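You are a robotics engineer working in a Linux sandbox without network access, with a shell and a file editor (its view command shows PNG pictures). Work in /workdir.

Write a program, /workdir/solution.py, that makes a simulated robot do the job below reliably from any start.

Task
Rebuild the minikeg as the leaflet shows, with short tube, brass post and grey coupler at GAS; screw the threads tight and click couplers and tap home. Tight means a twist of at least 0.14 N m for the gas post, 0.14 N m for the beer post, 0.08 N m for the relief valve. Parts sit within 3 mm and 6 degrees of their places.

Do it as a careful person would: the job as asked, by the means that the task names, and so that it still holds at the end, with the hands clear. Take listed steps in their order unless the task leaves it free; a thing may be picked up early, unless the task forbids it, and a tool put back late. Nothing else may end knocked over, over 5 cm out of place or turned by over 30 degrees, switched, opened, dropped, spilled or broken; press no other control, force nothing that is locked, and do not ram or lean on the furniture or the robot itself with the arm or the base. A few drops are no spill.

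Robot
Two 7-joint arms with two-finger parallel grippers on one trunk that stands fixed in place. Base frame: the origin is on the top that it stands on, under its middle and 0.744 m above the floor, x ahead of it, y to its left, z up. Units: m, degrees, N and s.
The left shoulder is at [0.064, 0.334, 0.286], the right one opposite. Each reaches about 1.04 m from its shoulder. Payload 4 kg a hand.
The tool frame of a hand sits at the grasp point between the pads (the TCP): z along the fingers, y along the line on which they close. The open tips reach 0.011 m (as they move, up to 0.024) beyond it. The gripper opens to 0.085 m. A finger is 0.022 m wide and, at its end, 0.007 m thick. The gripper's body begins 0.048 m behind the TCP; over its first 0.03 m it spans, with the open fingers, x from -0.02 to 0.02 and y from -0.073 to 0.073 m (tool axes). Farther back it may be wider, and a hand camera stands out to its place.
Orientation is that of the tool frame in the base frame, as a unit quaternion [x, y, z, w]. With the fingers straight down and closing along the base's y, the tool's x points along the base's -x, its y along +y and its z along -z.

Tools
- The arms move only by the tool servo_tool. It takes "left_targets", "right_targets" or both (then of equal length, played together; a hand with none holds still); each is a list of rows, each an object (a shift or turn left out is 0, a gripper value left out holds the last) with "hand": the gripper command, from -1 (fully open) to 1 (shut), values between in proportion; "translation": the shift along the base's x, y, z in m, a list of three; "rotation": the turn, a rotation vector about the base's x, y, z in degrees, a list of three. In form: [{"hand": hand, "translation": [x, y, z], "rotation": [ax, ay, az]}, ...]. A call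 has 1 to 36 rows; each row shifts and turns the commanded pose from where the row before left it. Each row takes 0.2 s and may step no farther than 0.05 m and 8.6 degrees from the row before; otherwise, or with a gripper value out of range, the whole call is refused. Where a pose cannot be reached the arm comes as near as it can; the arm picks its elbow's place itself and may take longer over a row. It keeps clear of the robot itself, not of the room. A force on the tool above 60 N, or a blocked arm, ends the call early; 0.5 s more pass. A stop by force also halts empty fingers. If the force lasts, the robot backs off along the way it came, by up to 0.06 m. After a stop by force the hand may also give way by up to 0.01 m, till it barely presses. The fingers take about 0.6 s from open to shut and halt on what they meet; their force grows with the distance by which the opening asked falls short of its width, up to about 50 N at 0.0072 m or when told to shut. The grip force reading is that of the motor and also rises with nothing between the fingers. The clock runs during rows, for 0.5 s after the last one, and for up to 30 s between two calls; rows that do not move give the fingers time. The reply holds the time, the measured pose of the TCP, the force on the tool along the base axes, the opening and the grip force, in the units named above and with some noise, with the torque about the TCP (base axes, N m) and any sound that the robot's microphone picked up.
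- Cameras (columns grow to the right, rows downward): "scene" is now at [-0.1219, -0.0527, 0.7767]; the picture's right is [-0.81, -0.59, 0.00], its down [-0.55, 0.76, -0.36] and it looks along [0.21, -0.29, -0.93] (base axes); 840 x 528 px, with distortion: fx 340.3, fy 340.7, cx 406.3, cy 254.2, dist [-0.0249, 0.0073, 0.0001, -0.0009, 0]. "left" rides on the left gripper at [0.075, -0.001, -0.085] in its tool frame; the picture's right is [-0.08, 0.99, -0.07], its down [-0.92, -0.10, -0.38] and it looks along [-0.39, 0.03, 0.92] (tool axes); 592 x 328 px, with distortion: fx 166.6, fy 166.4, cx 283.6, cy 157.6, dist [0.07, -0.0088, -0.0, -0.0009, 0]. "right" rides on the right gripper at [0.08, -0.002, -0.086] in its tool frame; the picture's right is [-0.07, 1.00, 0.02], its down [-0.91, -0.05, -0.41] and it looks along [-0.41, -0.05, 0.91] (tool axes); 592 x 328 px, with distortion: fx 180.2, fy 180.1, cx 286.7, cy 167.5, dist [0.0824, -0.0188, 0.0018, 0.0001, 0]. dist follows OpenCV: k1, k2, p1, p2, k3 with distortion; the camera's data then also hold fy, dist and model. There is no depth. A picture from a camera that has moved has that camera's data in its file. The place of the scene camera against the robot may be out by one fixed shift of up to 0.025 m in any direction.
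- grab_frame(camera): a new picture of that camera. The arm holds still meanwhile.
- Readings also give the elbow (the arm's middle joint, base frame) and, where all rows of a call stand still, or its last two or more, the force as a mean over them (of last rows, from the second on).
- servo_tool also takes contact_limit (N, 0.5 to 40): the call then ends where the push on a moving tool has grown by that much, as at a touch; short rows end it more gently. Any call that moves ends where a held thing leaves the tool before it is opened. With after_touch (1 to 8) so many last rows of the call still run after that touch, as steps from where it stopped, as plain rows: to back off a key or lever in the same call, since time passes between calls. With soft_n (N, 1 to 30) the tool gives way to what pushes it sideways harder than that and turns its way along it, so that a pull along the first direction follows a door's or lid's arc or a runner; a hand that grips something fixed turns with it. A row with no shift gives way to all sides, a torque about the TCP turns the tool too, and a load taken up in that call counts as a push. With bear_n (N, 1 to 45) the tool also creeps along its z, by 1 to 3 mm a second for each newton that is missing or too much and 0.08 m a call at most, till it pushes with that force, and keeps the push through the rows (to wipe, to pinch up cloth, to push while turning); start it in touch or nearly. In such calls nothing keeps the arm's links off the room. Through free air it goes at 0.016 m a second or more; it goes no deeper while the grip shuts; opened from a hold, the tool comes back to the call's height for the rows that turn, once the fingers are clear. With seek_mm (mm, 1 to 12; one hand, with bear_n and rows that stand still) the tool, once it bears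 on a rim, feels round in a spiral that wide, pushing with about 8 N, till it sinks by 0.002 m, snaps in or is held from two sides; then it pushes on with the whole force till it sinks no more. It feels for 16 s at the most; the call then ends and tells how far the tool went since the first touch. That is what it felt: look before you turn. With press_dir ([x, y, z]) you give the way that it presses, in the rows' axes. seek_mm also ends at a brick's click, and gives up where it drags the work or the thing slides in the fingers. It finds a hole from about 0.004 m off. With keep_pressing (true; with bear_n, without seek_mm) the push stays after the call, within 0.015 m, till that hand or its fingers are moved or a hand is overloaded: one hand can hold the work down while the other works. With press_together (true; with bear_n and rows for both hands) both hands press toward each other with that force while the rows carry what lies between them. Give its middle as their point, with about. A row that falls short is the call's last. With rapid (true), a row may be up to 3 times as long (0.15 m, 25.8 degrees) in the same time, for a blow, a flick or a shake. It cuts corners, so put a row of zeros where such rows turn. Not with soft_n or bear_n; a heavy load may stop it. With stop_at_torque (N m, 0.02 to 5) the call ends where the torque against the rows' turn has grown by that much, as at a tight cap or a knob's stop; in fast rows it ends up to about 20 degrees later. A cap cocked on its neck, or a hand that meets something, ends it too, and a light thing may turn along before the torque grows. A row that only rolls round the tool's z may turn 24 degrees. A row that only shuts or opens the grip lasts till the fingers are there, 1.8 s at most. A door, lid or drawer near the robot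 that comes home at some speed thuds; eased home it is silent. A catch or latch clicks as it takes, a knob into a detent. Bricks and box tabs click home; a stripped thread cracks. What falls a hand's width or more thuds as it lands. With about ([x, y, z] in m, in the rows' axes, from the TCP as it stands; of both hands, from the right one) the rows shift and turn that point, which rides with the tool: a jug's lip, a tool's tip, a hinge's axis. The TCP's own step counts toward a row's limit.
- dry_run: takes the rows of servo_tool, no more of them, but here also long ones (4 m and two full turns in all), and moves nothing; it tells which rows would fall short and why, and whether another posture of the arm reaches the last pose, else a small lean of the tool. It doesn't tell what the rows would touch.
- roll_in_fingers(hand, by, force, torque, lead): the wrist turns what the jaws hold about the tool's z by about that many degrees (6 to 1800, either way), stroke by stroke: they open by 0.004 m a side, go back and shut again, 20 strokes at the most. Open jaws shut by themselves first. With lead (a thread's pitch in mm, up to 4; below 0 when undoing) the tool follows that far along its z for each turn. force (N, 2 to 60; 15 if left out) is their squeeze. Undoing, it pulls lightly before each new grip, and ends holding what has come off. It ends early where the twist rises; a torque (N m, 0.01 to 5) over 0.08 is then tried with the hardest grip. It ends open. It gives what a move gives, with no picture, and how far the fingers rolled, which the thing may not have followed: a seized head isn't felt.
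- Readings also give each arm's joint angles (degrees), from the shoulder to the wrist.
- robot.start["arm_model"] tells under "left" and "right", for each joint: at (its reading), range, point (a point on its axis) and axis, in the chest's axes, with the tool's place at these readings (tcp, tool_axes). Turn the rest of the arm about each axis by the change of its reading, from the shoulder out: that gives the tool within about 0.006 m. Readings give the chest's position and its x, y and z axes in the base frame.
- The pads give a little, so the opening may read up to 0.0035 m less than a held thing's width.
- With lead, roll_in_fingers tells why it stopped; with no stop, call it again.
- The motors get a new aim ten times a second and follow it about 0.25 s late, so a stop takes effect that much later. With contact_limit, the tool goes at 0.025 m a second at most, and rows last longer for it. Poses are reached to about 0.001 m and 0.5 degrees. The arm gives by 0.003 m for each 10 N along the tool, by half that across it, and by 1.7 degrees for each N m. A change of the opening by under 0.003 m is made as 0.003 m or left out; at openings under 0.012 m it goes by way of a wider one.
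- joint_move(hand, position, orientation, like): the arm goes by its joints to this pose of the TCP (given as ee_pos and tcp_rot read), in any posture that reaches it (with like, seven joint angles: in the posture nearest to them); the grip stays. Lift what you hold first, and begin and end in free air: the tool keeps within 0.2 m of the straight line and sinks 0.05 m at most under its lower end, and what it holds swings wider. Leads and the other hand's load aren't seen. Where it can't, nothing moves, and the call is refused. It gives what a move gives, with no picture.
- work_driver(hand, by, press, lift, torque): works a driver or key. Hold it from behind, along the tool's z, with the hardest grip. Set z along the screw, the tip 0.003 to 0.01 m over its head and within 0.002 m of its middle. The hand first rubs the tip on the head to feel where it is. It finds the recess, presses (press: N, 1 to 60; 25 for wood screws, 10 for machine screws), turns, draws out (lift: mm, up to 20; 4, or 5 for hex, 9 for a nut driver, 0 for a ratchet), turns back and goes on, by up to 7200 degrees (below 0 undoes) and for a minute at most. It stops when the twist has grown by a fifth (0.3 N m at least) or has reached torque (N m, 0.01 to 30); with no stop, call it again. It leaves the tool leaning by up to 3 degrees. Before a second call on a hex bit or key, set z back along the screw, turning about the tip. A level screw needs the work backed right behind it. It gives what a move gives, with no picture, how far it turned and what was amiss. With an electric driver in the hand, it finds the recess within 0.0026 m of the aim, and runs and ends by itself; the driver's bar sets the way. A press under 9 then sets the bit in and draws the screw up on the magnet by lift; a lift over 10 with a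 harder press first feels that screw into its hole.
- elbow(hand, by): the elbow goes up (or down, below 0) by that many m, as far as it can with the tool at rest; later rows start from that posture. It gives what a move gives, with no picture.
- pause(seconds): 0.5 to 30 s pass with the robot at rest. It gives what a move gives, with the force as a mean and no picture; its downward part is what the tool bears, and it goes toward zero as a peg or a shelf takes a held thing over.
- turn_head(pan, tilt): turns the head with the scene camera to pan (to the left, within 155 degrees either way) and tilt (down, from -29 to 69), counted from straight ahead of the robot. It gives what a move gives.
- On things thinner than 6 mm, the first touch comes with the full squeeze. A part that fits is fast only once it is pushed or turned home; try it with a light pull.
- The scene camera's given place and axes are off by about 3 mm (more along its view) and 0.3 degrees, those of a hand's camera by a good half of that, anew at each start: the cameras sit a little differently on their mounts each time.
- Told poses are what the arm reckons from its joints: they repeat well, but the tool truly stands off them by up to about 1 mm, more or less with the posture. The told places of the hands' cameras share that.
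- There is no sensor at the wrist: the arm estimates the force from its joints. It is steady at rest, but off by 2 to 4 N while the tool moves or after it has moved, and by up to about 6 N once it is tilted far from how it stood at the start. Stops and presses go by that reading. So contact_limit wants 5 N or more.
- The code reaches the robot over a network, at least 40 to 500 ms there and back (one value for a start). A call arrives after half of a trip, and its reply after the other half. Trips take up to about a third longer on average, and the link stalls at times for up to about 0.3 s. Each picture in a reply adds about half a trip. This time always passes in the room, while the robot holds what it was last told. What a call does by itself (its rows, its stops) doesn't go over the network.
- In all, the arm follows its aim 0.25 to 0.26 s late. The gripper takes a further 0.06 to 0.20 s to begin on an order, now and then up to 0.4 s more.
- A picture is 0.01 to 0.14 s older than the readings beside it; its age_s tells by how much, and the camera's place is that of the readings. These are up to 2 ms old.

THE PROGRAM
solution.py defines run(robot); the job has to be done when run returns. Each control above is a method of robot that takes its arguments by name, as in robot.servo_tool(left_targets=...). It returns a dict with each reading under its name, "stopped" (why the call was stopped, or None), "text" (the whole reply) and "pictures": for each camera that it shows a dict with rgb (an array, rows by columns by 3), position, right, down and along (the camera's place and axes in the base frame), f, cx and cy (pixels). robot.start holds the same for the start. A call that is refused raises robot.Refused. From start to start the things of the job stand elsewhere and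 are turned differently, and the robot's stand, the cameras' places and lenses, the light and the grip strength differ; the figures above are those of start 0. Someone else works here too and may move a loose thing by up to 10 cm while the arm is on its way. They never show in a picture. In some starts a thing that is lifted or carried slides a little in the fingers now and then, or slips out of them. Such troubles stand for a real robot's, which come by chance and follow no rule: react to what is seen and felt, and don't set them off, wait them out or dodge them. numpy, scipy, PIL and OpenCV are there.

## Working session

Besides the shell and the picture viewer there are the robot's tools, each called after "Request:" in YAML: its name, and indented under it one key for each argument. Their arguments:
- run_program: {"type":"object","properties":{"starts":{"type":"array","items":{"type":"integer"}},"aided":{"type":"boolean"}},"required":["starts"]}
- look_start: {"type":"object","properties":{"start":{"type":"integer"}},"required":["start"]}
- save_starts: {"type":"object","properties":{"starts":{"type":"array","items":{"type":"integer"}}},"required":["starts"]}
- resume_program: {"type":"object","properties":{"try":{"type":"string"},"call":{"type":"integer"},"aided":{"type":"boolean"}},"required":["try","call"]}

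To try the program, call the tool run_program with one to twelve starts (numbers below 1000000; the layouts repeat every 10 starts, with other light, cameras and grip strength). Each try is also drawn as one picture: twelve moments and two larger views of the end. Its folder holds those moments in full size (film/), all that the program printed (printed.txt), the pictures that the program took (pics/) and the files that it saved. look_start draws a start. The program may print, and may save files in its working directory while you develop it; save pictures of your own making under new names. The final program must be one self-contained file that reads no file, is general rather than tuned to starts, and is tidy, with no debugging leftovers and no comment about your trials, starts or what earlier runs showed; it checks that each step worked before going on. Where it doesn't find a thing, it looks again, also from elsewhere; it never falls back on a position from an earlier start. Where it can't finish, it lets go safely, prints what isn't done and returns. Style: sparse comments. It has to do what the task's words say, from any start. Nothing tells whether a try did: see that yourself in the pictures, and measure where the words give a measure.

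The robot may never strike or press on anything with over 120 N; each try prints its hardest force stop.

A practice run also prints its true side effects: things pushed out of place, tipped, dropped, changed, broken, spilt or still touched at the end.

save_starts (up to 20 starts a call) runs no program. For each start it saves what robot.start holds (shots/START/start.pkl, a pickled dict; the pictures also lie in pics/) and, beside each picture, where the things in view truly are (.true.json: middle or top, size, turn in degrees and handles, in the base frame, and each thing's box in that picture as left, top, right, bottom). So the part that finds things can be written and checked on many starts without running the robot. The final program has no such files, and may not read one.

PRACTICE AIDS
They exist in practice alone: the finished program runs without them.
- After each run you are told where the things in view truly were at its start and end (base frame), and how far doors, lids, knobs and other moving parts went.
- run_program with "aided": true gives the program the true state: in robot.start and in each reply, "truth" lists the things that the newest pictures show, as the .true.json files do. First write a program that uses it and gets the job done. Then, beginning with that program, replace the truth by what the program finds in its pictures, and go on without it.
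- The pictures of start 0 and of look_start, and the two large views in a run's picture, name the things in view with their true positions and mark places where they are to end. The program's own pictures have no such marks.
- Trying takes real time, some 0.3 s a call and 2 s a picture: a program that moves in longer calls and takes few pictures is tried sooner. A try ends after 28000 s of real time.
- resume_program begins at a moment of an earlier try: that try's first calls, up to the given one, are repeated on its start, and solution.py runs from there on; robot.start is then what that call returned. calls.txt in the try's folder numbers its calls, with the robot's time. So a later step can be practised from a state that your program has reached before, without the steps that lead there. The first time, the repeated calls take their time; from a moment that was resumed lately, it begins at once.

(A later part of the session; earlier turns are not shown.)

```bash
cd /workdir; cat src/10_*.py src/20_*.py
```

```text
"""Rebuilds the minikeg: relief valve, dip tubes, poppets, posts, couplers and tap."""
from dataclasses import dataclass, field
from functools import cached_property

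import cv2
import numpy as np
from scipy.spatial.transform import Rotation

MM = 0.001
UP = np.array([0.0, 0.0, 1.0])


class Trouble(Exception):
    """A step did not work out."""


# ---------------------------------------------------------------- geometry

def unit(v):
    v = np.asarray(v, float)
    return v / np.linalg.norm(v, axis=-1, keepdims=True)


def pose(at=(0, 0, 0), turn=(0, 0, 0)):
    """4x4 transform from a position and a rotation vector in radians."""
    T = np.eye(4)
    T[:3, :3] = cv2.Rodrigues(np.asarray(turn, float))[0]
    T[:3, 3] = at
    return T


def spin(axis, degrees):
    return pose(turn=np.radians(degrees) * np.eye(3)['xyz'.index(axis)])


def raised(T, height):
    return pose(height * UP) @ T


def apply(T, points):
    return np.asarray(points, float) @ T[:3, :3].T + T[:3, 3]


def inverse(T):
    return np.linalg.inv(T)


def turn_between(A, B):
    """Rotation vector that takes the orientation of A to that of B."""
    return Rotation.from_matrix(B[:3, :3] @ A[:3, :3].T).as_rotvec()


def degrees_between(a, b):
    return np.degrees(np.arccos(np.clip(np.dot(unit(a), unit(b)), -1, 1)))


def angle_about(axis, a, b):
    """Radians from a to b round an axis that is square to both."""
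    return np.arctan2((np.cross(a, b) * axis).sum(-1), (a * b).sum(-1))


def heading(v):
    return np.degrees(np.arctan2(v[1], v[0]))


def flat_distance(a, b):
    return np.linalg.norm(np.asarray(a)[..., :2] - np.asarray(b)[..., :2], axis=-1)


class Solid:
    """Convex body turned from a profile of (height, radius) pairs in mm."""

    def __init__(self, profile, paint='steel', sides=28, place=np.eye(4), stretch=(1, 1), weight=1.0):
        height, radius = np.array(profile, float).T * MM
        angle = (np.arange(sides) + 0.5) * 2 * np.pi / sides
        radius = radius / np.cos(np.pi / sides) ** (1 if sides < 8 else 0.5)
        ring = np.stack([np.outer(radius, np.cos(angle)) * stretch[0], np.outer(radius, np.sin(angle)) * stretch[1],
                         np.repeat(height[:, None], sides, 1)], -1)
        ring = apply(place, ring)
        after = np.roll(ring, -1, 1)
        normals = unit(np.cross(after[:-1] - ring[:-1], ring[1:] - ring[:-1])).reshape(-1, 3)
        self.normals = np.vstack([normals, -place[:3, 2], place[:3, 2]])
        anchors = np.vstack([ring[:-1].reshape(-1, 3), ring[0, 0], ring[-1, 0]])
        self.offsets = (self.normals * anchors).sum(1)
        face = np.arange(len(normals)).reshape(-1, sides)
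        below = np.vstack([np.full(sides, len(normals)), face])
        above = np.vstack([face, np.full(sides, len(normals) + 1)])
        self.starts = np.vstack([ring.reshape(-1, 3), ring[:-1].reshape(-1, 3)])
        self.ends = np.vstack([after.reshape(-1, 3), ring[1:].reshape(-1, 3)])
        self.left = np.concatenate([below.ravel(), np.roll(face, 1, 1).ravel()])
        self.right = np.concatenate([above.ravel(), face.ravel()])
        self.sharp = (self.normals[self.left] * self.normals[self.right]).sum(1) < 0.75
        self.corners = ring.reshape(-1, 3)
        self.middle = self.corners.mean(0)
        self.paint, self.weight = paint, weight

    def crossing(self, eye, points):
        """Where the lines from the eye (0) through the points (1) enter the solid; inf if they miss it."""
        rate = (points - eye) @ self.normals.T
        with np.errstate(divide='ignore', invalid='ignore'):
            t = (self.offsets - self.normals @ eye) / rate
        enter = np.where(rate < 0, t, -np.inf).max(1)
        leave = np.where(rate > 0, t, np.inf).min(1)
        return np.where((enter < leave) & (leave > 0), enter, np.inf)


def box(low, high, **more):
    low, high = np.array(low, float), np.array(high, float)
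    centre = pose((low + high) / 2 * [MM, MM, 0])
    place = more.pop('place', np.eye(4)) @ centre
    return Solid([(low[2], 1), (high[2], 1)], sides=4, stretch=(high - low)[:2] / 2, place=place, **more)


def hole(height, radius, **more):
    return Solid([(height - 0.05, radius), (height + 0.05, radius)], 'hole', **more)


def outline(solids, eye, spacing):
    """Visible edges of a body: points, directions, weights, and whether each borders on the background."""
    found = []
    for index, s in enumerate(solids):
        facing = s.normals @ eye > s.offsets
        rim = facing[s.left] != facing[s.right]
        shown = np.flatnonzero(rim | (facing[s.left] & s.sharp))
        span = s.ends[shown] - s.starts[shown]
        seen = np.linalg.norm(np.cross(span, unit(s.starts[shown] - eye)), axis=1)
        count = np.ceil(seen / spacing + 1e-9).astype(int)
        edge = np.repeat(np.arange(len(shown)), count)
        along = (np.arange(len(edge)) - (np.cumsum(count) - count)[edge] + 0.5) / count[edge]
        found.append(np.column_stack([s.starts[shown][edge] + along[:, None] * span[edge], unit(span)[edge],
                                      (seen / count)[edge] * s.weight, rim[shown][edge], np.full(len(edge), index)]))
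    found = np.vstack(found)
    found = found[found[:, 6] > 0.02 * spacing]
    points, owner = found[:, :3], found[:, 8]
    nearest = np.full(len(points), np.inf)
    for index, s in enumerate(solids):
        others = owner != index
        nearest[others] = np.minimum(nearest[others], s.crossing(eye, points[others]))
    keep = nearest > 1 - 1e-5
    outer = (found[:, 7] > 0) & np.isinf(nearest)
    return points[keep], found[keep, 3:6], found[keep, 6], outer[keep]


# ---------------------------------------------------------------- the kit (sizes in mm, origin at a part's foot)

def post(paint):
    return [Solid([(0, 13), (26, 13)], paint, sides=6), Solid([(26, 12.7), (29, 12.6), (29.6, 11.2)], paint, weight=0.5),
            Solid([(29.6, 7.6), (46.7, 7.6), (48, 6.3)], paint), hole(0, 9.8), hole(48, 4.1)]


def coupler(paint):
    return [Solid([(0, 14.4), (38.6, 14.4), (42, 11.9)], paint), Solid([(3, 16.5), (10.2, 16.5)], paint), hole(0, 10.2)]


def tube(length):
    return [Solid([(length - 1.3, 8), (length, 8)]), Solid([(0, 4.3), (length - 1.3, 4.3)]), hole(length, 3.5)]


def pipe(start, end, radius, **more):
    """A steel pipe between two points (x, z)."""
    out, up = np.subtract(end, start)
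    place = pose([start[0] * MM, 0, start[1] * MM]) @ spin('y', np.degrees(np.arctan2(out, up)))
    return Solid([(0, radius), (np.hypot(out, up), radius)], place=place, **more)


SHAPES = {
    'relief valve': [Solid([(8.8, 10), (26, 10), (27, 9)], 'red'), Solid([(0, 4.3), (8.8, 4.3)], 'brass', weight=1.5),
                     Solid([(27, 2.2), (29, 2.2)], 'brass', weight=0.5)],
    'short tube': tube(44),
    'long tube': tube(127),
    'poppet': [Solid([(7.5, 5.9), (20, 6.1)]), Solid([(20, 2.9), (39.5, 2.9), (41, 1.8)]), Solid([(0, 2.8), (7.5, 2.8)], weight=0.5)],
    'gas post': post('brass'),
    'beer post': post('steel'),
    'gas coupler': coupler('grey') + [pipe((14.3, 30), (35.5, 30), 3.6, weight=1.5)],
    'beer coupler': coupler('black') + [hole(42, 5.5)],
    'tap': [Solid([(15, 9.9), (38.7, 9.9), (41, 7.5)]), Solid([(41, 4), (69.4, 7), (73, 5.5)], 'blue'),
            Solid([(0, 5), (15, 5)], weight=0.3), pipe((9.8, 30.3), (39.7, 30.3), 3.5), pipe((39.7, 30.3), (46, 21), 3.5, weight=0.5)],
}

LENGTH = {kind: max(s.corners[:, 2].max() for s in solids if s.paint != 'hole') for kind, solids in SHAPES.items()}

# How a part can rest: its tilt, its roll about its own axis, and the turn after which it looks the same.
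RESTS = {
    'relief valve': [(90, 0, 360), (0, 0, 0), (180, 0, 0)],
    'short tube': [(0, 0, 0), (84.6, 0, 360), (180, 0, 0)],
    'long tube': [(88.2, 0, 360), (0, 0, 0)],
    'poppet': [(0, 0, 0), (90, 0, 360)],
    'gas post': [(90, 0, 360), (0, 0, 60), (180, 0, 60)],
    'beer post': [(90, 0, 360), (0, 0, 60), (180, 0, 60)],
    'gas coupler': [(93.5, 73, 360), (93.5, -73, 360), (0, 0, 360), (180, 0, 360)],
    'beer coupler': [(93.9, 0, 360), (0, 0, 0), (180, 0, 0)],
    'tap': [(90, 82, 360), (90, -82, 360), (0, 0, 360)],
}


def resting(kind, tilt, roll):
    """Pose of a part that rests on z = 0 with its middle over the origin."""
    T = spin('y', tilt) @ spin('z', roll) @ pose([0, 0, -LENGTH[kind] / 2])
    return raised(T, -min(apply(T, s.corners)[:, 2].min() for s in SHAPES[kind] if s.paint != 'hole'))


# How deep a part may stand in a block's hole.
SINKS = {'relief valve': 8.8 * MM, 'short tube': 42 * MM, 'long tube': 125 * MM, 'poppet': 7.5 * MM, 'tap': 15 * MM}

PORTS = {'GAS': np.array([-58, 0, 0]) * MM, 'BEER': np.array([58, 0, 0]) * MM, 'lid': np.array([0, -32, 0]) * MM}


def port(name, paint):
    place = pose(PORTS[name])
    return [Solid([(141.4, 16), (142.2, 16)], paint, place=place),
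            Solid([(142.2, 9.15), (152.3, 9.15), (153.4, 8)], place=place, weight=0.3), hole(152, 5.3, place=place)]


KEG_RADIUS, KEG_TOP = 96 * MM, 142 * MM
KEG_PORTS = port('GAS', 'red') + port('BEER', 'blue')
KEG_BODY = [Solid([(9, 94.5), (123, 94.5), (141.2, 83)], sides=48, weight=0.3), Solid([(0, 96), (9, 96)], 'black', 48, weight=0.3)]
KEG_LID = [Solid([(141.2, 1), (142, 1)], stretch=(32, 56), weight=0.3), hole(152, 5, place=pose(PORTS['lid']))]
KEG = KEG_BODY + KEG_PORTS + KEG_LID

TABLE = np.array([0.75, 1.4])
LEAFLET = [box([-1, -210, 0], [0, 210, 305], place=spin('y', -30)), box([-193, -210, 0], [-2, 210, 1])]
BLOCKS = np.array([[190, 60, 40], [190, 60, 20], [190, 20, 60], [190, 40, 60]]) * MM
```

```bash
cd /workdir; cat src/30_*.py
```

```text
# ---------------------------------------------------------------- pictures

BINS = 12


def sample(image, uv):
    shape = uv.shape[:-1]
    flat = np.zeros((-(-int(np.prod(shape)) // 4096) * 4096 or 4096, 2), np.float32)
    flat[:np.prod(shape)] = uv.reshape(-1, 2)
    values = cv2.remap(image, flat.reshape(-1, 4096, 2), None, cv2.INTER_LINEAR)
    return values.reshape(len(flat), -1)[:np.prod(shape)].reshape(shape + image.shape[2:])


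def blur(image, sigma):
    return cv2.GaussianBlur(image, (0, 0), sigma)


class View:
    """A picture with its camera, its colour edges and the solids known to hide parts of it."""

    def __init__(self, picture, tool=None):
        u, _, vt = np.linalg.svd(np.column_stack([picture['right'], picture['down'], picture['along']]))
        self.T = pose(picture['position'])
        self.T[:3, :3] = u @ vt
        self.tool = tool
        self.focal = np.array([picture['f'], picture.get('fy', picture['f'])], float)
        self.centre = np.array([picture['cx'], picture['cy']], float)
        self.dist = np.array(picture.get('dist', np.zeros(5)), float)
        self.rgb = np.asarray(picture['rgb'], np.float32)[..., :3]
        self.size = np.array(self.rgb.shape[1::-1])
        self.usable = np.zeros(self.rgb.shape[:2], np.float32)
        self.usable[3:-3, 3:-3] = 1
        self.widest = np.linalg.norm(self.undistort(np.array([[0, 0], [1, 0], [0, 1], [1, 1]]) * self.size), axis=1).max()
        self.tensor = self.edge_tensor()

    @property
    def eye(self):
        return self.T[:3, 3]

    def edge_tensor(self):
        """Per pixel, the xx, xy and yy energy of sharp colour edges in units of the picture's grain."""
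        mix = np.array([[1, 1, 1], [1, -1, 0], [1, 1, -2]], np.float32) / np.sqrt([[3], [2], [6]], dtype=np.float32)
        image = self.rgb @ mix.T
        level = np.sqrt(blur(image[..., 0], 5) + 25)[..., None]

        def slopes(sigma):
            smooth = blur(image, sigma)
            return [cv2.Sobel(smooth, cv2.CV_32F, *d, ksize=1) / level for d in ((1, 0), (0, 1))]
        (gx, gy), (wx, wy) = slopes(0.9), slopes(3.0)
        grain = np.median(np.hypot(gx - wx, gy - wy).reshape(-1, 3), axis=0)
        grain = np.hypot(grain, np.array([0.11, 0.04, 0.04], np.float32))
        gx, gy, wx, wy = gx / grain, gy / grain, wx / grain, wy / grain
        tensor = np.stack([(gx * gx).sum(2), (gx * gy).sum(2), (gy * gy).sum(2)], -1)
        broad = np.sqrt((wx * wx + wy * wy).sum(2) / (tensor[..., 0] + tensor[..., 2] + 1e-6))
        return tensor * (np.clip(1.1 - broad, 0, 0.7) ** 2 / 0.49)[..., None]

    def undistort(self, uv):
        K = np.array([[self.focal[0], 0, self.centre[0]], [0, self.focal[1], self.centre[1]], [0, 0, 1]])
        uv = np.asarray(uv, float).reshape(-1, 1, 2)
        return cv2.undistortPointsIter(uv, K, self.dist, None, None, (3, 40, 1e-6)).reshape(-1, 2)

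    def rays(self, uv):
        flat = self.undistort(uv)
        return unit(np.column_stack([flat, np.ones(len(flat))]) @ self.T[:3, :3].T)

    def at_height(self, uv, z):
        rays = self.rays(uv)
        return self.eye + rays * (z - self.eye[2]) / np.minimum(rays[:, 2:], -1e-3)

    def project(self, points):
        local = (np.asarray(points, float) - self.eye) @ self.T[:3, :3]
        depth = np.maximum(local[..., 2], np.hypot(local[..., 0], local[..., 1]) / (1.15 * self.widest) + 1e-9)
        x, y = local[..., 0] / depth, local[..., 1] / depth
        k1, k2, p1, p2, k3 = self.dist
        r2 = x * x + y * y
        gain = 1 + r2 * (k1 + r2 * (k2 + r2 * k3))
        bent = np.stack([x * gain + 2 * p1 * x * y + p2 * (r2 + 2 * x * x),
                         y * gain + 2 * p2 * x * y + p1 * (r2 + 2 * y * y)], -1)
        return np.where((depth > local[..., 2])[..., None], -1e3, bent * self.focal + self.centre)

    def mask(self, obstacles, level):
        """Marks as unusable the pixels in which one of the obstacles hides that level."""
        columns, rows = -(-self.size // 4)
        far = self.at_height(np.stack(np.meshgrid(np.arange(columns), np.arange(rows)), -1) * 4 + 1.5, level)
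        hidden = np.any([o.hides(self.eye, far) for o in obstacles], axis=0).reshape(rows, columns).astype(np.float32)
        self.usable[cv2.resize(hidden, None, fx=4, fy=4)[:self.size[1], :self.size[0]] > 0.2] = 0

    def shows(self, points, within=np.inf):
        """Whether each point is in plain sight, and no farther off than that."""
        return (sample(self.usable, self.project(points)) > 0.9) & (np.linalg.norm(points - self.eye, axis=-1) < within)

    def scale(self, point):
        """Pixels a metre at this point."""
        return self.focal[0] / max((point - self.eye) @ self.T[:3, 2], 0.02)

    def edges_of(self, solids, T, step=2.0):
        """A body's outline in this picture: points on the body, pixels, normals, weights, outer or not."""
        scale = self.scale(apply(T, solids[0].middle))
        points, directions, weights, outer = outline(solids, apply(inverse(T), self.eye), step / scale)
        uv = self.project(apply(T, points))
        along = self.project(apply(T, points + 1e-5 * directions)) - uv
        normals = unit(along[:, ::-1] * [1, -1] + 1e-12)
        return points, uv, normals, weights * scale * np.where(outer, 1, 0.6), outer

    def strength(self, uv, normals):
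        """Strength of the edges at these pixels that run across the normals."""
        xx, xy, yy = np.moveaxis(sample(self.tensor, uv), -1, 0)
        nx, ny = normals[..., 0], normals[..., 1]
        return np.sqrt(np.maximum((xx - yy) * (nx * nx - ny * ny) + 4 * xy * nx * ny, 0))

    @cached_property
    def evidence(self):
        """For each of BINS directions of the normal, how much each pixel speaks for an edge (below zero: against)."""
        grid = np.stack(np.meshgrid(*map(np.arange, self.size)), -1).astype(np.float32)
        xx, xy, yy = np.moveaxis(self.tensor, -1, 0)
        maps = []
        for angle in np.arange(BINS) * np.pi / BINS:
            energy = np.maximum((xx - yy) * np.cos(2 * angle) + 2 * xy * np.sin(2 * angle), 0).astype(np.float32)
            normal = np.float32([np.cos(angle), np.sin(angle)])
            beside = np.maximum(*(cv2.remap(energy, grid + s * normal, None, cv2.INTER_LINEAR) for s in (-1, 1)))
            ridge = (energy >= beside) * energy / (energy + 12)
            maps.append(np.minimum(3.2 * blur(ridge, 1.2), 1) - 1.2 * blur(ridge, 5) - 0.2)
        return np.array(maps)

    def votes(self, uv, normals):
        """The evidence for edges at these pixels."""
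        u, v = np.moveaxis(np.clip(np.round(uv), 0, self.size - 1).astype(int), -1, 0)
        direction = np.round(np.arctan2(normals[..., 1], normals[..., 0]) * BINS / np.pi).astype(int) % BINS
        return self.evidence[direction, v, u] * self.usable[v, u]

    def nearest_edges(self, uv, normals, reach):
        """Offset along each normal to the likeliest edge, and how sure that edge is (0 to 1)."""
        offsets = np.arange(-np.ceil(reach) - 0.5, np.ceil(reach) + 0.6, 0.5)
        profile = self.strength(uv[:, None] + offsets[:, None] * normals[:, None], normals[:, None])
        before, peak, after = profile[:, :-2], profile[:, 1:-1], profile[:, 2:]
        where = offsets[1:-1] + 0.25 * (after - before) / np.maximum(2 * peak - before - after, 1e-6)
        sure = np.where((peak > before) & (peak >= after), peak ** 2 / (peak ** 2 + 12), 0)
        best = (sure * np.exp(-(np.clip(where, -99, 99) / reach) ** 2)).argmax(1)[:, None]
        sure = np.take_along_axis(sure, best, 1)[:, 0]
        return np.where(sure > 0, np.take_along_axis(where, best, 1)[:, 0], 0), sure


def refine(sights, spread, reaches=(4, 3, 2, 1.5, 1.2)):
    """Fits x to the edges, held near zero by its spread. A sight is a view, a body's solids and its pose as a function of x."""
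    spread = np.asarray(spread, float)
    x = np.zeros(len(spread))
    for reach in reaches:
        rows, misses, trust = [], [], []
        for view, solids, place in sights:
            points, uv, normals, weights, _ = view.edges_of(solids, place(x))
            offset, sure = view.nearest_edges(uv, normals, reach)
            moved = view.project([apply(place(x + dx), points) for dx in np.diag(spread * 1e-3)]) - uv
            rows.append(1e3 * (moved * normals).sum(-1).T)
            misses.append(offset)
            trust.append(sure * weights * (sample(view.usable, uv) > 0.9))
        J, miss, trust = np.vstack(rows), np.concatenate(misses), np.concatenate(trust)
        step = np.zeros(len(x))
        for width in (reach, reach / 2, reach / 3):
            w = 0.5 * trust / (1 + ((miss - J @ step) / width) ** 2)
            step = np.linalg.solve(J.T * w @ J + np.eye(len(x)), J.T * w @ miss - x / spread)
        x = x + step * spread
    return x


def support(views, solids, T):
    """Share of a body's visible outline that lies on edges, and the visible length in pixels."""
    gained = total = 0.0
    for view in views:
        _, uv, normals, weights, _ = view.edges_of(solids, T)
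        offset, sure = view.nearest_edges(uv, normals, 1.5)
        weights = weights * (sample(view.usable, uv) > 0.9)
        gained += weights @ (sure * np.exp(-(offset / 1.2) ** 2))
        total += weights.sum()
    return gained / (total + 1e-9), total


def best_shift(views, solids, T, shifts):
    """The best of some small shifts of a body, with its vote."""
    total = np.zeros(len(shifts))
    for view in views:
        middle = apply(T, solids[0].middle)
        _, uv, normals, weights, _ = view.edges_of(solids, T, 3.0)
        moved = view.project(middle + shifts) - view.project(middle)
        total += view.votes(uv + moved[:, None], normals) @ weights
    return total.max(), pose(shifts[total.argmax()]) @ T


def disc(radius, step):
    """Level shifts that fill a circle."""
    line = np.arange(-(radius // step), radius // step + 1) * step
    shifts = np.stack(np.meshgrid(line, line, [0.0]), -1).reshape(-1, 3)
    return shifts[np.linalg.norm(shifts, axis=1) <= radius]


def colour(views, solids, T, paint):
    """Median colour of what the views show of a body's solids of that paint."""
    seen = [np.zeros((0, 3))]
    for view in views:
        eye = apply(inverse(T), view.eye)
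        for solid in solids:
            if solid.paint == paint:
                points = solid.middle + (solid.corners - solid.middle) * np.array([0.3, 0.55, 0.8])[:, None, None]
                points = points.reshape(-1, 3)
                first = np.argmin([s.crossing(eye, points) for s in solids], axis=0) == solids.index(solid)
                uv = view.project(apply(T, points[first]))
                seen.append(sample(view.rgb, uv)[sample(view.usable, uv) > 0.9])
    seen = np.vstack(seen)
    return np.median(seen, axis=0) if len(seen) else np.full(3, 128.0)
```

```bash
cd /workdir; cat src/40_*.py
```

```text
# ---------------------------------------------------------------- the robot

def tip_reach(opening):
    """How far the fingertips stand beyond the TCP."""
    return -0.0327 + np.sqrt(0.05715 ** 2 - (opening / 2 - 0.0057) ** 2)


def hand_balls(opening):
    """Balls (x, y, z, radius) that cover the hand; the first PAD_BALLS of them are the pads."""
    half, tip = opening / 2, tip_reach(opening)
    pads = [(x, s * (half + 0.0035), tip - z, 0.0045) for s in (-1, 1) for x in (-0.007, 0.007) for z in (0.005, 0.017, 0.029)]
    near, far = np.array([half + 0.012, tip - 0.05]), np.array([0.046 + 0.13 * opening, -0.062 - 0.17 * opening])
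    links = [(0, s * y, z, 0.021) for s in (-1, 1) for y, z in np.linspace(near, far, 3)]
    body = [(0, -0.02, -0.07, 0.026), (0, 0.02, -0.07, 0.026), (-0.044, 0, -0.094, 0.021), (0.08, 0, -0.095, 0.031)]
    body += [(0.062, y, -0.152, 0.027) for y in (-0.03, 0, 0.03)] + [(0, 0, -z, 0.045) for z in (0.122, 0.16, 0.2, 0.24)]
    return np.array(pads + links + body)


PAD_BALLS = 12


def part_balls(kind):
    """Balls that cover a part, in its own frame."""
    balls = []
    for solid in SHAPES[kind]:
        if solid.paint != 'hole':
            axis = solid.normals[-1]
            along = (solid.corners - solid.middle) @ axis
            radius = np.linalg.norm(solid.corners - solid.middle - along[:, None] * axis, axis=1).max()
            inset = min(radius, np.ptp(along) / 2)
            for s in np.linspace(along.min() + inset, along.max() - inset, int(np.ptp(along) / 0.015) + 1):
                balls.append([*(solid.middle + s * axis), radius])
    return np.array(balls)


@dataclass
class Obstacle:
    """A box, or a cylinder round its z, with its middle at T."""
    T: np.ndarray
    half: np.ndarray
    round: bool = False

    def distance(self, points):
        local = np.abs((points - self.T[:3, 3]) @ self.T[:3, :3])
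        x, y, z = np.moveaxis(local, -1, 0)
        over = [np.hypot(x, y) - self.half[0]] if self.round else [x - self.half[0], y - self.half[1]]
        over = np.array(over + [z - self.half[2]])
        return np.sqrt((np.maximum(over, 0) ** 2).sum(0)) + np.minimum(over.max(0), 0)

    def hides(self, eye, points):
        """Whether the obstacle stands between the eye and each point."""
        start, ends = apply(inverse(self.T), eye), apply(inverse(self.T), points)
        rate = ends - start + 1e-12
        a, b = (-self.half - start) / rate, (self.half - start) / rate
        enter, leave = np.minimum(a, b), np.maximum(a, b)
        if self.round:
            square = (rate[..., :2] ** 2).sum(-1)
            middle = -(rate[..., :2] @ start[:2]) / square
            chord = middle ** 2 - (start[:2] @ start[:2] - self.half[0] ** 2) / square
            chord = np.where(chord > 0, np.sqrt(np.abs(chord)), -9)
            enter[..., :2], leave[..., :2] = (middle - chord)[..., None], (middle + chord)[..., None]
        return np.maximum(enter.max(-1), 0) < np.minimum(leave.min(-1), 1)


def column(foot, radius, height):
    return Obstacle(pose(np.add(foot, height / 2 * UP)), np.array([radius, radius, height / 2]), True)


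def rod(a, b, radius):
    axis = unit(b - a)
    across = np.cross(UP, axis)
    T = pose((a + b) / 2, unit(across + 1e-9) * np.arccos(np.clip(axis[2], -1, 1)))
    return Obstacle(T, np.array([radius, radius, np.linalg.norm(b - a) / 2]), True)


def finger_boxes(tool, opening):
    """Boxes round what a hand's camera sees of its own gripper."""
    half, tip = opening / 2, tip_reach(opening)
    boxes = [Obstacle(pose([0, 0, -0.078]), np.array([0.022, 0.05, 0.033]))]
    for s in (-1, 1):
        near, far = np.array([0, s * (half + 0.012), tip - 0.04]), np.array([0, s * (0.032 + 0.13 * opening), -0.075])
        link = pose((near + far) / 2) @ spin('x', -np.degrees(np.arctan2(*(near - far)[1:])))
        boxes += [Obstacle(pose([0, s * (half + 0.0035), tip - 0.025]), np.array([0.012, 0.0047, 0.025])),
                  Obstacle(pose([0, s * (half + 0.011), tip - 0.03]), np.array([0.009, 0.007, 0.026])),
                  Obstacle(link, np.array([0.021, 0.017, np.linalg.norm(near - far) / 2 + 0.008]))]
    return [Obstacle(tool @ b.T, b.half) for b in boxes]


MAST = [column([0, 0, 0], 0.055, 0.12), Obstacle(pose([-0.005, 0, 0.14]), np.array([0.075, 0.04, 0.08])),
        rod(np.array([0, 0, 0.15]), np.array([-0.15, 0, 0.72]), 0.028), column([-0.14, 0, 0.68], 0.13, 0.25)]


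class Link:
    """The robot's controls, and the newest readings that they gave."""

    def __init__(self, robot):
        self.robot = robot
        self.readings = dict(robot.start)

    def call(self, control, **arguments):
        try:
            reply = getattr(self.robot, control)(**arguments)
        except self.robot.Refused as refusal:
            raise Trouble(f'{control} was refused: {refusal}')
        self.readings.update(reply)
        return reply


class Arm:
    """One arm: its readings, its kinematics and its plain moves."""

    def __init__(self, link, name):
        self.link, self.name = link, name
        start = link.robot.start
        model = start['arm_model'][name]
        origin, axes = np.array(start['chest position']), np.array(start['chest axes']).T
        self.zero = np.radians(model['at'])
        self.low, self.high = np.radians(model['range']).T
        self.pivots = origin + np.array(model['point']) @ axes.T
        self.axes = unit(np.array(model['axis']) @ axes.T)
        self.tcp, self.tool_axes = origin + axes @ model['tcp'], axes @ np.array(model['tool_axes']).T
        self.base = self.pivots[0] * [1, 1, 0]
        self.plate = Obstacle(pose(self.base - 0.01 * UP), np.array([0.052, 0.052, 0.012]))
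        self.camera_fix = np.eye(4)
        self.load = None

    def reading(self, what):
        return np.array(self.link.readings[f'{self.name}_{what}'], float)

    @property
    def tool(self):
        T = pose(self.reading('ee_pos'))
        T[:3, :3] = Rotation.from_quat(self.reading('tcp_rot')).as_matrix()
        return T

    @property
    def joints(self):
        return np.radians(self.reading('joint angles'))

    @property
    def opening(self):
        return float(self.reading('gripper_width'))

    def forward(self, q):
        """For each posture: the tool's pose, and a point on and the direction of each joint's axis."""
        change = np.atleast_2d(q) - self.zero
        R, t = np.tile(np.eye(3), (len(change), 1, 1)), np.zeros((len(change), 3))
        pivots, axes = [], []
        for pivot, axis, angle in zip(self.pivots, self.axes, change.T[:, :, None, None]):
            pivots.append(R @ pivot + t)
            axes.append(R @ axis)
            K = np.cross(np.eye(3), axis)
            R = R @ (np.eye(3) + np.sin(angle) * K + (1 - np.cos(angle)) * (K @ K))
            t = pivots[-1] - R @ pivot
        T = np.tile(np.eye(4), (len(change), 1, 1))
        T[:, :3, :3], T[:, :3, 3] = R @ self.tool_axes, R @ self.tcp + t
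        return T, np.stack(pivots, 1), np.stack(axes, 1)

    def solve(self, goals, q, rounds=14):
        """Postures for tool poses, from the seeds q whose third joint is kept; also whether each is valid."""
        q = np.array(q, float)
        for _ in range(rounds):
            T, pivots, axes = self.forward(q)
            turn = Rotation.from_matrix(goals[:, :3, :3] @ T[:, :3, :3].transpose(0, 2, 1)).as_rotvec()
            error = np.hstack([goals[:, :3, 3] - T[:, :3, 3], 0.3 * turn])
            J = np.concatenate([np.cross(axes, T[:, None, :3, 3] - pivots), 0.3 * axes], 2)
            J[:, 2] = 0
            step = (J @ np.linalg.solve(J.transpose(0, 2, 1) @ J + 5e-5 * np.eye(6), error[..., None]))[..., 0]
            q += step / np.maximum(1, np.abs(step).max(1, keepdims=True) / 0.7)
        q = (q + np.pi) % (2 * np.pi) - np.pi
        margin = np.radians([8, 5, 8, 4, 8, 4, 7])
        within = ((q > self.low + margin) & (q < self.high - margin)).all(1) & (q[:, 3] > np.radians(16))
        return q, within & (np.linalg.norm(error, axis=1) < 0.001)

    def seeds(self, goals, swivel):
        """Elbow-up postures close to those for the tool poses."""
        wrist = goals[:, :3, 3] - 0.31 * goals[:, :3, 2] - self.pivots[1]
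        ahead = np.cross(self.axes[1], UP)
        out = np.hypot(wrist[:, 0], wrist[:, 1])
        span = np.clip(np.hypot(out, wrist[:, 2]), 0.2, 0.73)
        q = np.zeros((len(goals), 7))
        q[:, 0] = self.zero[0] + self.axes[0, 2] * (np.arctan2(wrist[:, 1], wrist[:, 0]) - np.arctan2(ahead[1], ahead[0]))
        q[:, 1] = np.arctan2(out, wrist[:, 2]) - np.arccos((0.421 ** 2 + span ** 2 - 0.314 ** 2) / (2 * 0.421 * span))
        q[:, 3] = np.pi - np.arccos((0.421 ** 2 + 0.314 ** 2 - span ** 2) / (2 * 0.421 * 0.314))
        q[:, 2] = swivel
        T, _, axes = self.forward(q)
        bend = np.cross(T[:, :3, 2], goals[:, :3, 2])
        q[:, 4] = angle_about(axes[:, 4], axes[:, 5], bend)
        q[:, 5] = np.clip(np.arctan2(np.linalg.norm(bend, axis=1), (T[:, :3, 2] * goals[:, :3, 2]).sum(1)), 0.3, 2.2)
        T, _, axes = self.forward(q)
        q[:, 6] = angle_about(axes[:, 6], T[:, :3, 1], goals[:, :3, 1])
        return q

    def balls(self, q, opening, load=None):
        """Centres and radii of balls that cover pads, hand, load, forearm and upper arm, in this order."""
        T, pivots, _ = self.forward(q)
        hand = hand_balls(opening)
        if load is not None:
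            carried = part_balls(load.kind)
            hand = np.vstack([hand, np.column_stack([apply(load.T, carried[:, :3]), carried[:, 3]])])
        centres = [hand[:, :3] @ T[:, :3, :3].transpose(0, 2, 1) + T[:, None, :3, 3]]
        for a, b, count in ((5, 3, 6), (3, 1, 7)):
            share = np.arange(count)[:, None] / count
            centres.append(pivots[:, None, a] * (1 - share) + pivots[:, None, b] * share)
        return np.concatenate(centres, 1), np.concatenate([hand[:, 3], np.full(6, 0.055), np.full(7, 0.062)])

    def limbs(self):
        """The arm as it stands now, as obstacles."""
        T, pivots, _ = self.forward(self.joints)
        T, pivots = T[0], pivots[0]
        beyond = [(a - 0.05 * unit(b - a), b + 0.05 * unit(b - a)) for a, b in (pivots[[1, 3]], pivots[[3, 5]])]
        return [column(self.base, 0.05, 0.33), rod(*beyond[0], 0.06), rod(*beyond[1], 0.055),
                rod(apply(T, [0, 0, -0.35]), apply(T, [0, 0, -0.1]), 0.05),
                Obstacle(T @ pose([0.02, 0, -0.07]), np.array([0.08, 0.075, 0.1]))]

    def rows(self, rows, **options):
        return self.link.call('servo_tool', **{f'{self.name}_targets': rows}, **options)

    def slide(self, goal, step=0.04, **options):
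        """Straight move of the tool."""
        shift, turn = goal[:3, 3] - self.tool[:3, 3], np.degrees(turn_between(self.tool, goal))
        count = int(np.clip(np.ceil(max(np.linalg.norm(shift) / step, np.linalg.norm(turn) / 8)), 1, 36))
        return self.rows([{'translation': (shift / count).tolist(), 'rotation': (turn / count).tolist()}] * count, **options)

    def miss(self, goal):
        """Distance from a pose, with a turn counted at a lever of 0.1 m."""
        return np.linalg.norm(goal[:3, 3] - self.tool[:3, 3]) + 0.1 * np.linalg.norm(turn_between(self.tool, goal))

    def settle(self, goal, within=0.6 * MM):
        for _ in range(4):
            if self.miss(goal) < within:
                break
            if self.slide(goal)['stopped']:
                raise Trouble('the hand was stopped on its way')
        if self.miss(goal) > 4 * MM:
            raise Trouble('the hand does not get to its place')

    def set_opening(self, opening):
        return self.rows([{'hand': float(np.clip(1 - opening / 0.0425, -1, 1))}])

    def swing(self, q):
        """Move by the joints to a posture."""
        goal = self.forward(q)[0][0]
        reply = self.link.call('joint_move', hand=self.name, position=goal[:3, 3].tolist(), like=np.degrees(q).tolist(),
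                               orientation=Rotation.from_matrix(goal[:3, :3]).as_quat().tolist())
        if reply['stopped']:
            raise Trouble(f"the {self.name} arm was stopped: {reply['stopped']}")


@dataclass
class Approach:
    """A way to a tool pose: the posture at a hover above it, and the posture at the pose."""
    arm: Arm
    index: int
    goal: np.ndarray
    hover: np.ndarray
    posture: np.ndarray
    cost: float


class Planner:
    """Finds postures and paths that keep an arm clear of what is known to be in the room."""

    def __init__(self, arms, scene):
        self.arms, self.scene = arms, scene
        self.random = np.random.default_rng(0)

    def other(self, arm):
        return self.arms[1 - self.arms.index(arm)]

    def clearance(self, arm, q, opening, load=None, skip=(), moving=False):
        """For each posture, the smallest gap at the pads and load, and the smallest gap elsewhere."""
        centres, radii = arm.balls(q, opening, load)
        hand = len(radii) - 13
        gaps = centres[..., 2] - self.scene.table_z
        low, high = centres.min((0, 1)), centres.max((0, 1))
        neighbour = self.other(arm).limbs()[:None if moving else 1]
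        for obstacle in self.scene.obstacles(skip) + MAST + neighbour:
            if obstacle.distance((low + high) / 2) < np.linalg.norm(high - low) / 2 + 0.1:
                gaps = np.minimum(gaps, obstacle.distance(centres))
        gaps[:, :hand + 1] = np.minimum(gaps[:, :hand + 1], column(arm.base, 0.06, 0.34).distance(centres[:, :hand + 1]))
        upper = np.linalg.norm(centres[:, :hand, None] - centres[:, None, -7:], axis=-1).min(2) - 0.062
        gaps[:, :hand] = np.minimum(gaps[:, :hand], upper)
        gaps -= radii
        fine = np.r_[:PAD_BALLS, len(hand_balls(opening)):hand]
        return gaps[:, fine].min(1), np.delete(gaps, fine, 1).min(1)

    def approaches(self, arm, goals, opening, lift, load=None, skip=(), roll_room=0.0):
        """Ways to those of the tool poses that the arm can reach straight down from a hover, best first."""
        goals = np.array(goals)
        swivels = np.radians([0, 30, -30, 65, -65])
        index = np.tile(np.arange(len(goals)), len(swivels))
        swivel = np.repeat(swivels, len(goals))
        near = np.linalg.norm(goals[index, :3, 3] - 0.31 * goals[index, :3, 2] - arm.pivots[1], axis=1) < 0.75
        index, swivel = index[near], swivel[near]
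        if not len(index):
            return []
        q, ok = arm.solve(goals[index], arm.seeds(goals[index], swivel))
        index, q = index[ok], q[ok]
        if not len(index):
            return []
        hover, ok = arm.solve(pose(lift * UP) @ goals[index], q, 7)
        ok &= (np.abs(hover - q).max(1) < 1.0) & (np.minimum(q[:, 5], hover[:, 5]) > np.radians(10))
        ok &= np.abs(q[:, 6]) < arm.high[6] - np.radians(roll_room)
        index, q, hover = index[ok], q[ok], hover[ok]
        if not len(index):
            return []
        steps = np.linspace(0, 1, 2 + int(lift / 0.03))[:, None, None] if lift else np.zeros((1, 1, 1))
        fine, wide = self.clearance(arm, (q + steps * (hover - q)).reshape(-1, 7), opening, None, skip)
        fine, wide = fine.reshape(len(steps), -1).min(0), wide.reshape(len(steps), -1).min(0)
        ok = (fine > 0) & (wide > 0.002)
        if load is not None:
            ok &= self.clearance(arm, hover, opening, load, skip)[0] > 0.003
        to_limit = np.degrees(np.minimum(np.minimum(q, hover) - arm.low, arm.high - np.maximum(q, hover)))
        cost = (0.25 * np.abs(hover - arm.joints).max(1) + 0.5 * np.abs(q[:, 2]) + (np.clip(1 - to_limit / 25, 0, 1) ** 2).sum(1)
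                + 3 * np.clip(1 - wide / 0.03, 0, 1) ** 2 + np.clip(1 - q[:, 5] / 0.5, 0, 1))
        order = [i for i in np.argsort(cost) if ok[i]]
        best = {index[i]: i for i in reversed(order)}
        return [Approach(arm, index[i], goals[index[i]], hover[i], q[i], cost[i]) for i in order if best[index[i]] == i]

    def detours(self, arm, q):
        """A posture, and others near it with the hand higher."""
        T = arm.forward(q)[0][0]
        inward = unit((arm.base - T[:3, 3]) * [1, 1, 0])
        shifts = [h * UP + d * inward for h in (0.04, 0.08, 0.13, 0.19, 0.26, 0.33) for d in (0, 0.6 * h, -0.6 * h)]
        shifts += list(self.random.uniform([-0.2, -0.2, 0.05], [0.2, 0.2, 0.3], (14, 3)))
        found, ok = arm.solve(np.array([pose(s) @ T for s in shifts]), np.tile(q, (len(shifts), 1)))
        return [q] + list(found[ok & (np.abs(found - q).max(1) < 2)])

    def route(self, arm, goal):
        """Postures to pass on the way to a posture."""
        start, opening = arm.joints, arm.opening
        reach = np.array([0.6, 0.6, 0.3, 0.55, 0.25, 0.33, 0.1])

        def gaps(q):
            return np.minimum(*self.clearance(arm, q, opening, arm.load, moving=True))

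        def length(a, b):
            return np.linalg.norm((a - b) * reach) + 0.08 * (a is not b)

        ends = np.array([start, goal])
        end_gaps = gaps(ends)
        end_places = arm.forward(ends)[0][:, :3, 3]
        known = {}

        def free(a, b):
            if a is not b and (id(a), id(b)) not in known:
                q = np.linspace(a, b, 3 + int(length(a, b) / 0.015))
                places = arm.forward(q)[0][:, :3, 3]
                apart = np.linalg.norm(places[:, None] - end_places, axis=2)
                wanted = np.minimum(0.025, (np.minimum(end_gaps, 0.02) - 0.003 + 0.2 * apart).min(1))
                inside = arm.load is None or (self.scene.inside_table(places) > min(0.03, self.scene.inside_table(end_places).min() - 0.01)).all()
                known[id(a), id(b)] = inside and (gaps(q) > wanted).all()
            return a is b or known[id(a), id(b)]

        for _ in range(3):
            known.clear()
            firsts, lasts = self.detours(arm, start), self.detours(arm, goal)
            pairs = sorted(((a, b) for a in firsts for b in lasts), key=lambda p: length(start, p[0]) + length(*p) + length(p[1], goal))
            for a, b in pairs:
                if free(start, a) and free(b, goal) and free(a, b):
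                    return [start] + [a] * (a is not start) + [b] * (b is not goal) + [goal]
        raise Trouble(f'no clear path for the {arm.name} arm')

    def travel(self, arm, goal):
        path = self.route(arm, goal)
        for a, b in zip(path, path[1:]):
            hops = int(np.ceil(np.abs(b - a)[:6].max() / 0.8 + 1e-6))
            for q in np.linspace(a, b, hops + 1)[1:]:
                if np.abs(q - arm.joints).max() > 0.005:
                    arm.swing(q)


def from_above(at, direction):
    """Tool pose with the fingers down and the camera's side toward a direction in degrees."""
    return pose(at) @ spin('z', direction) @ spin('x', 180)
```

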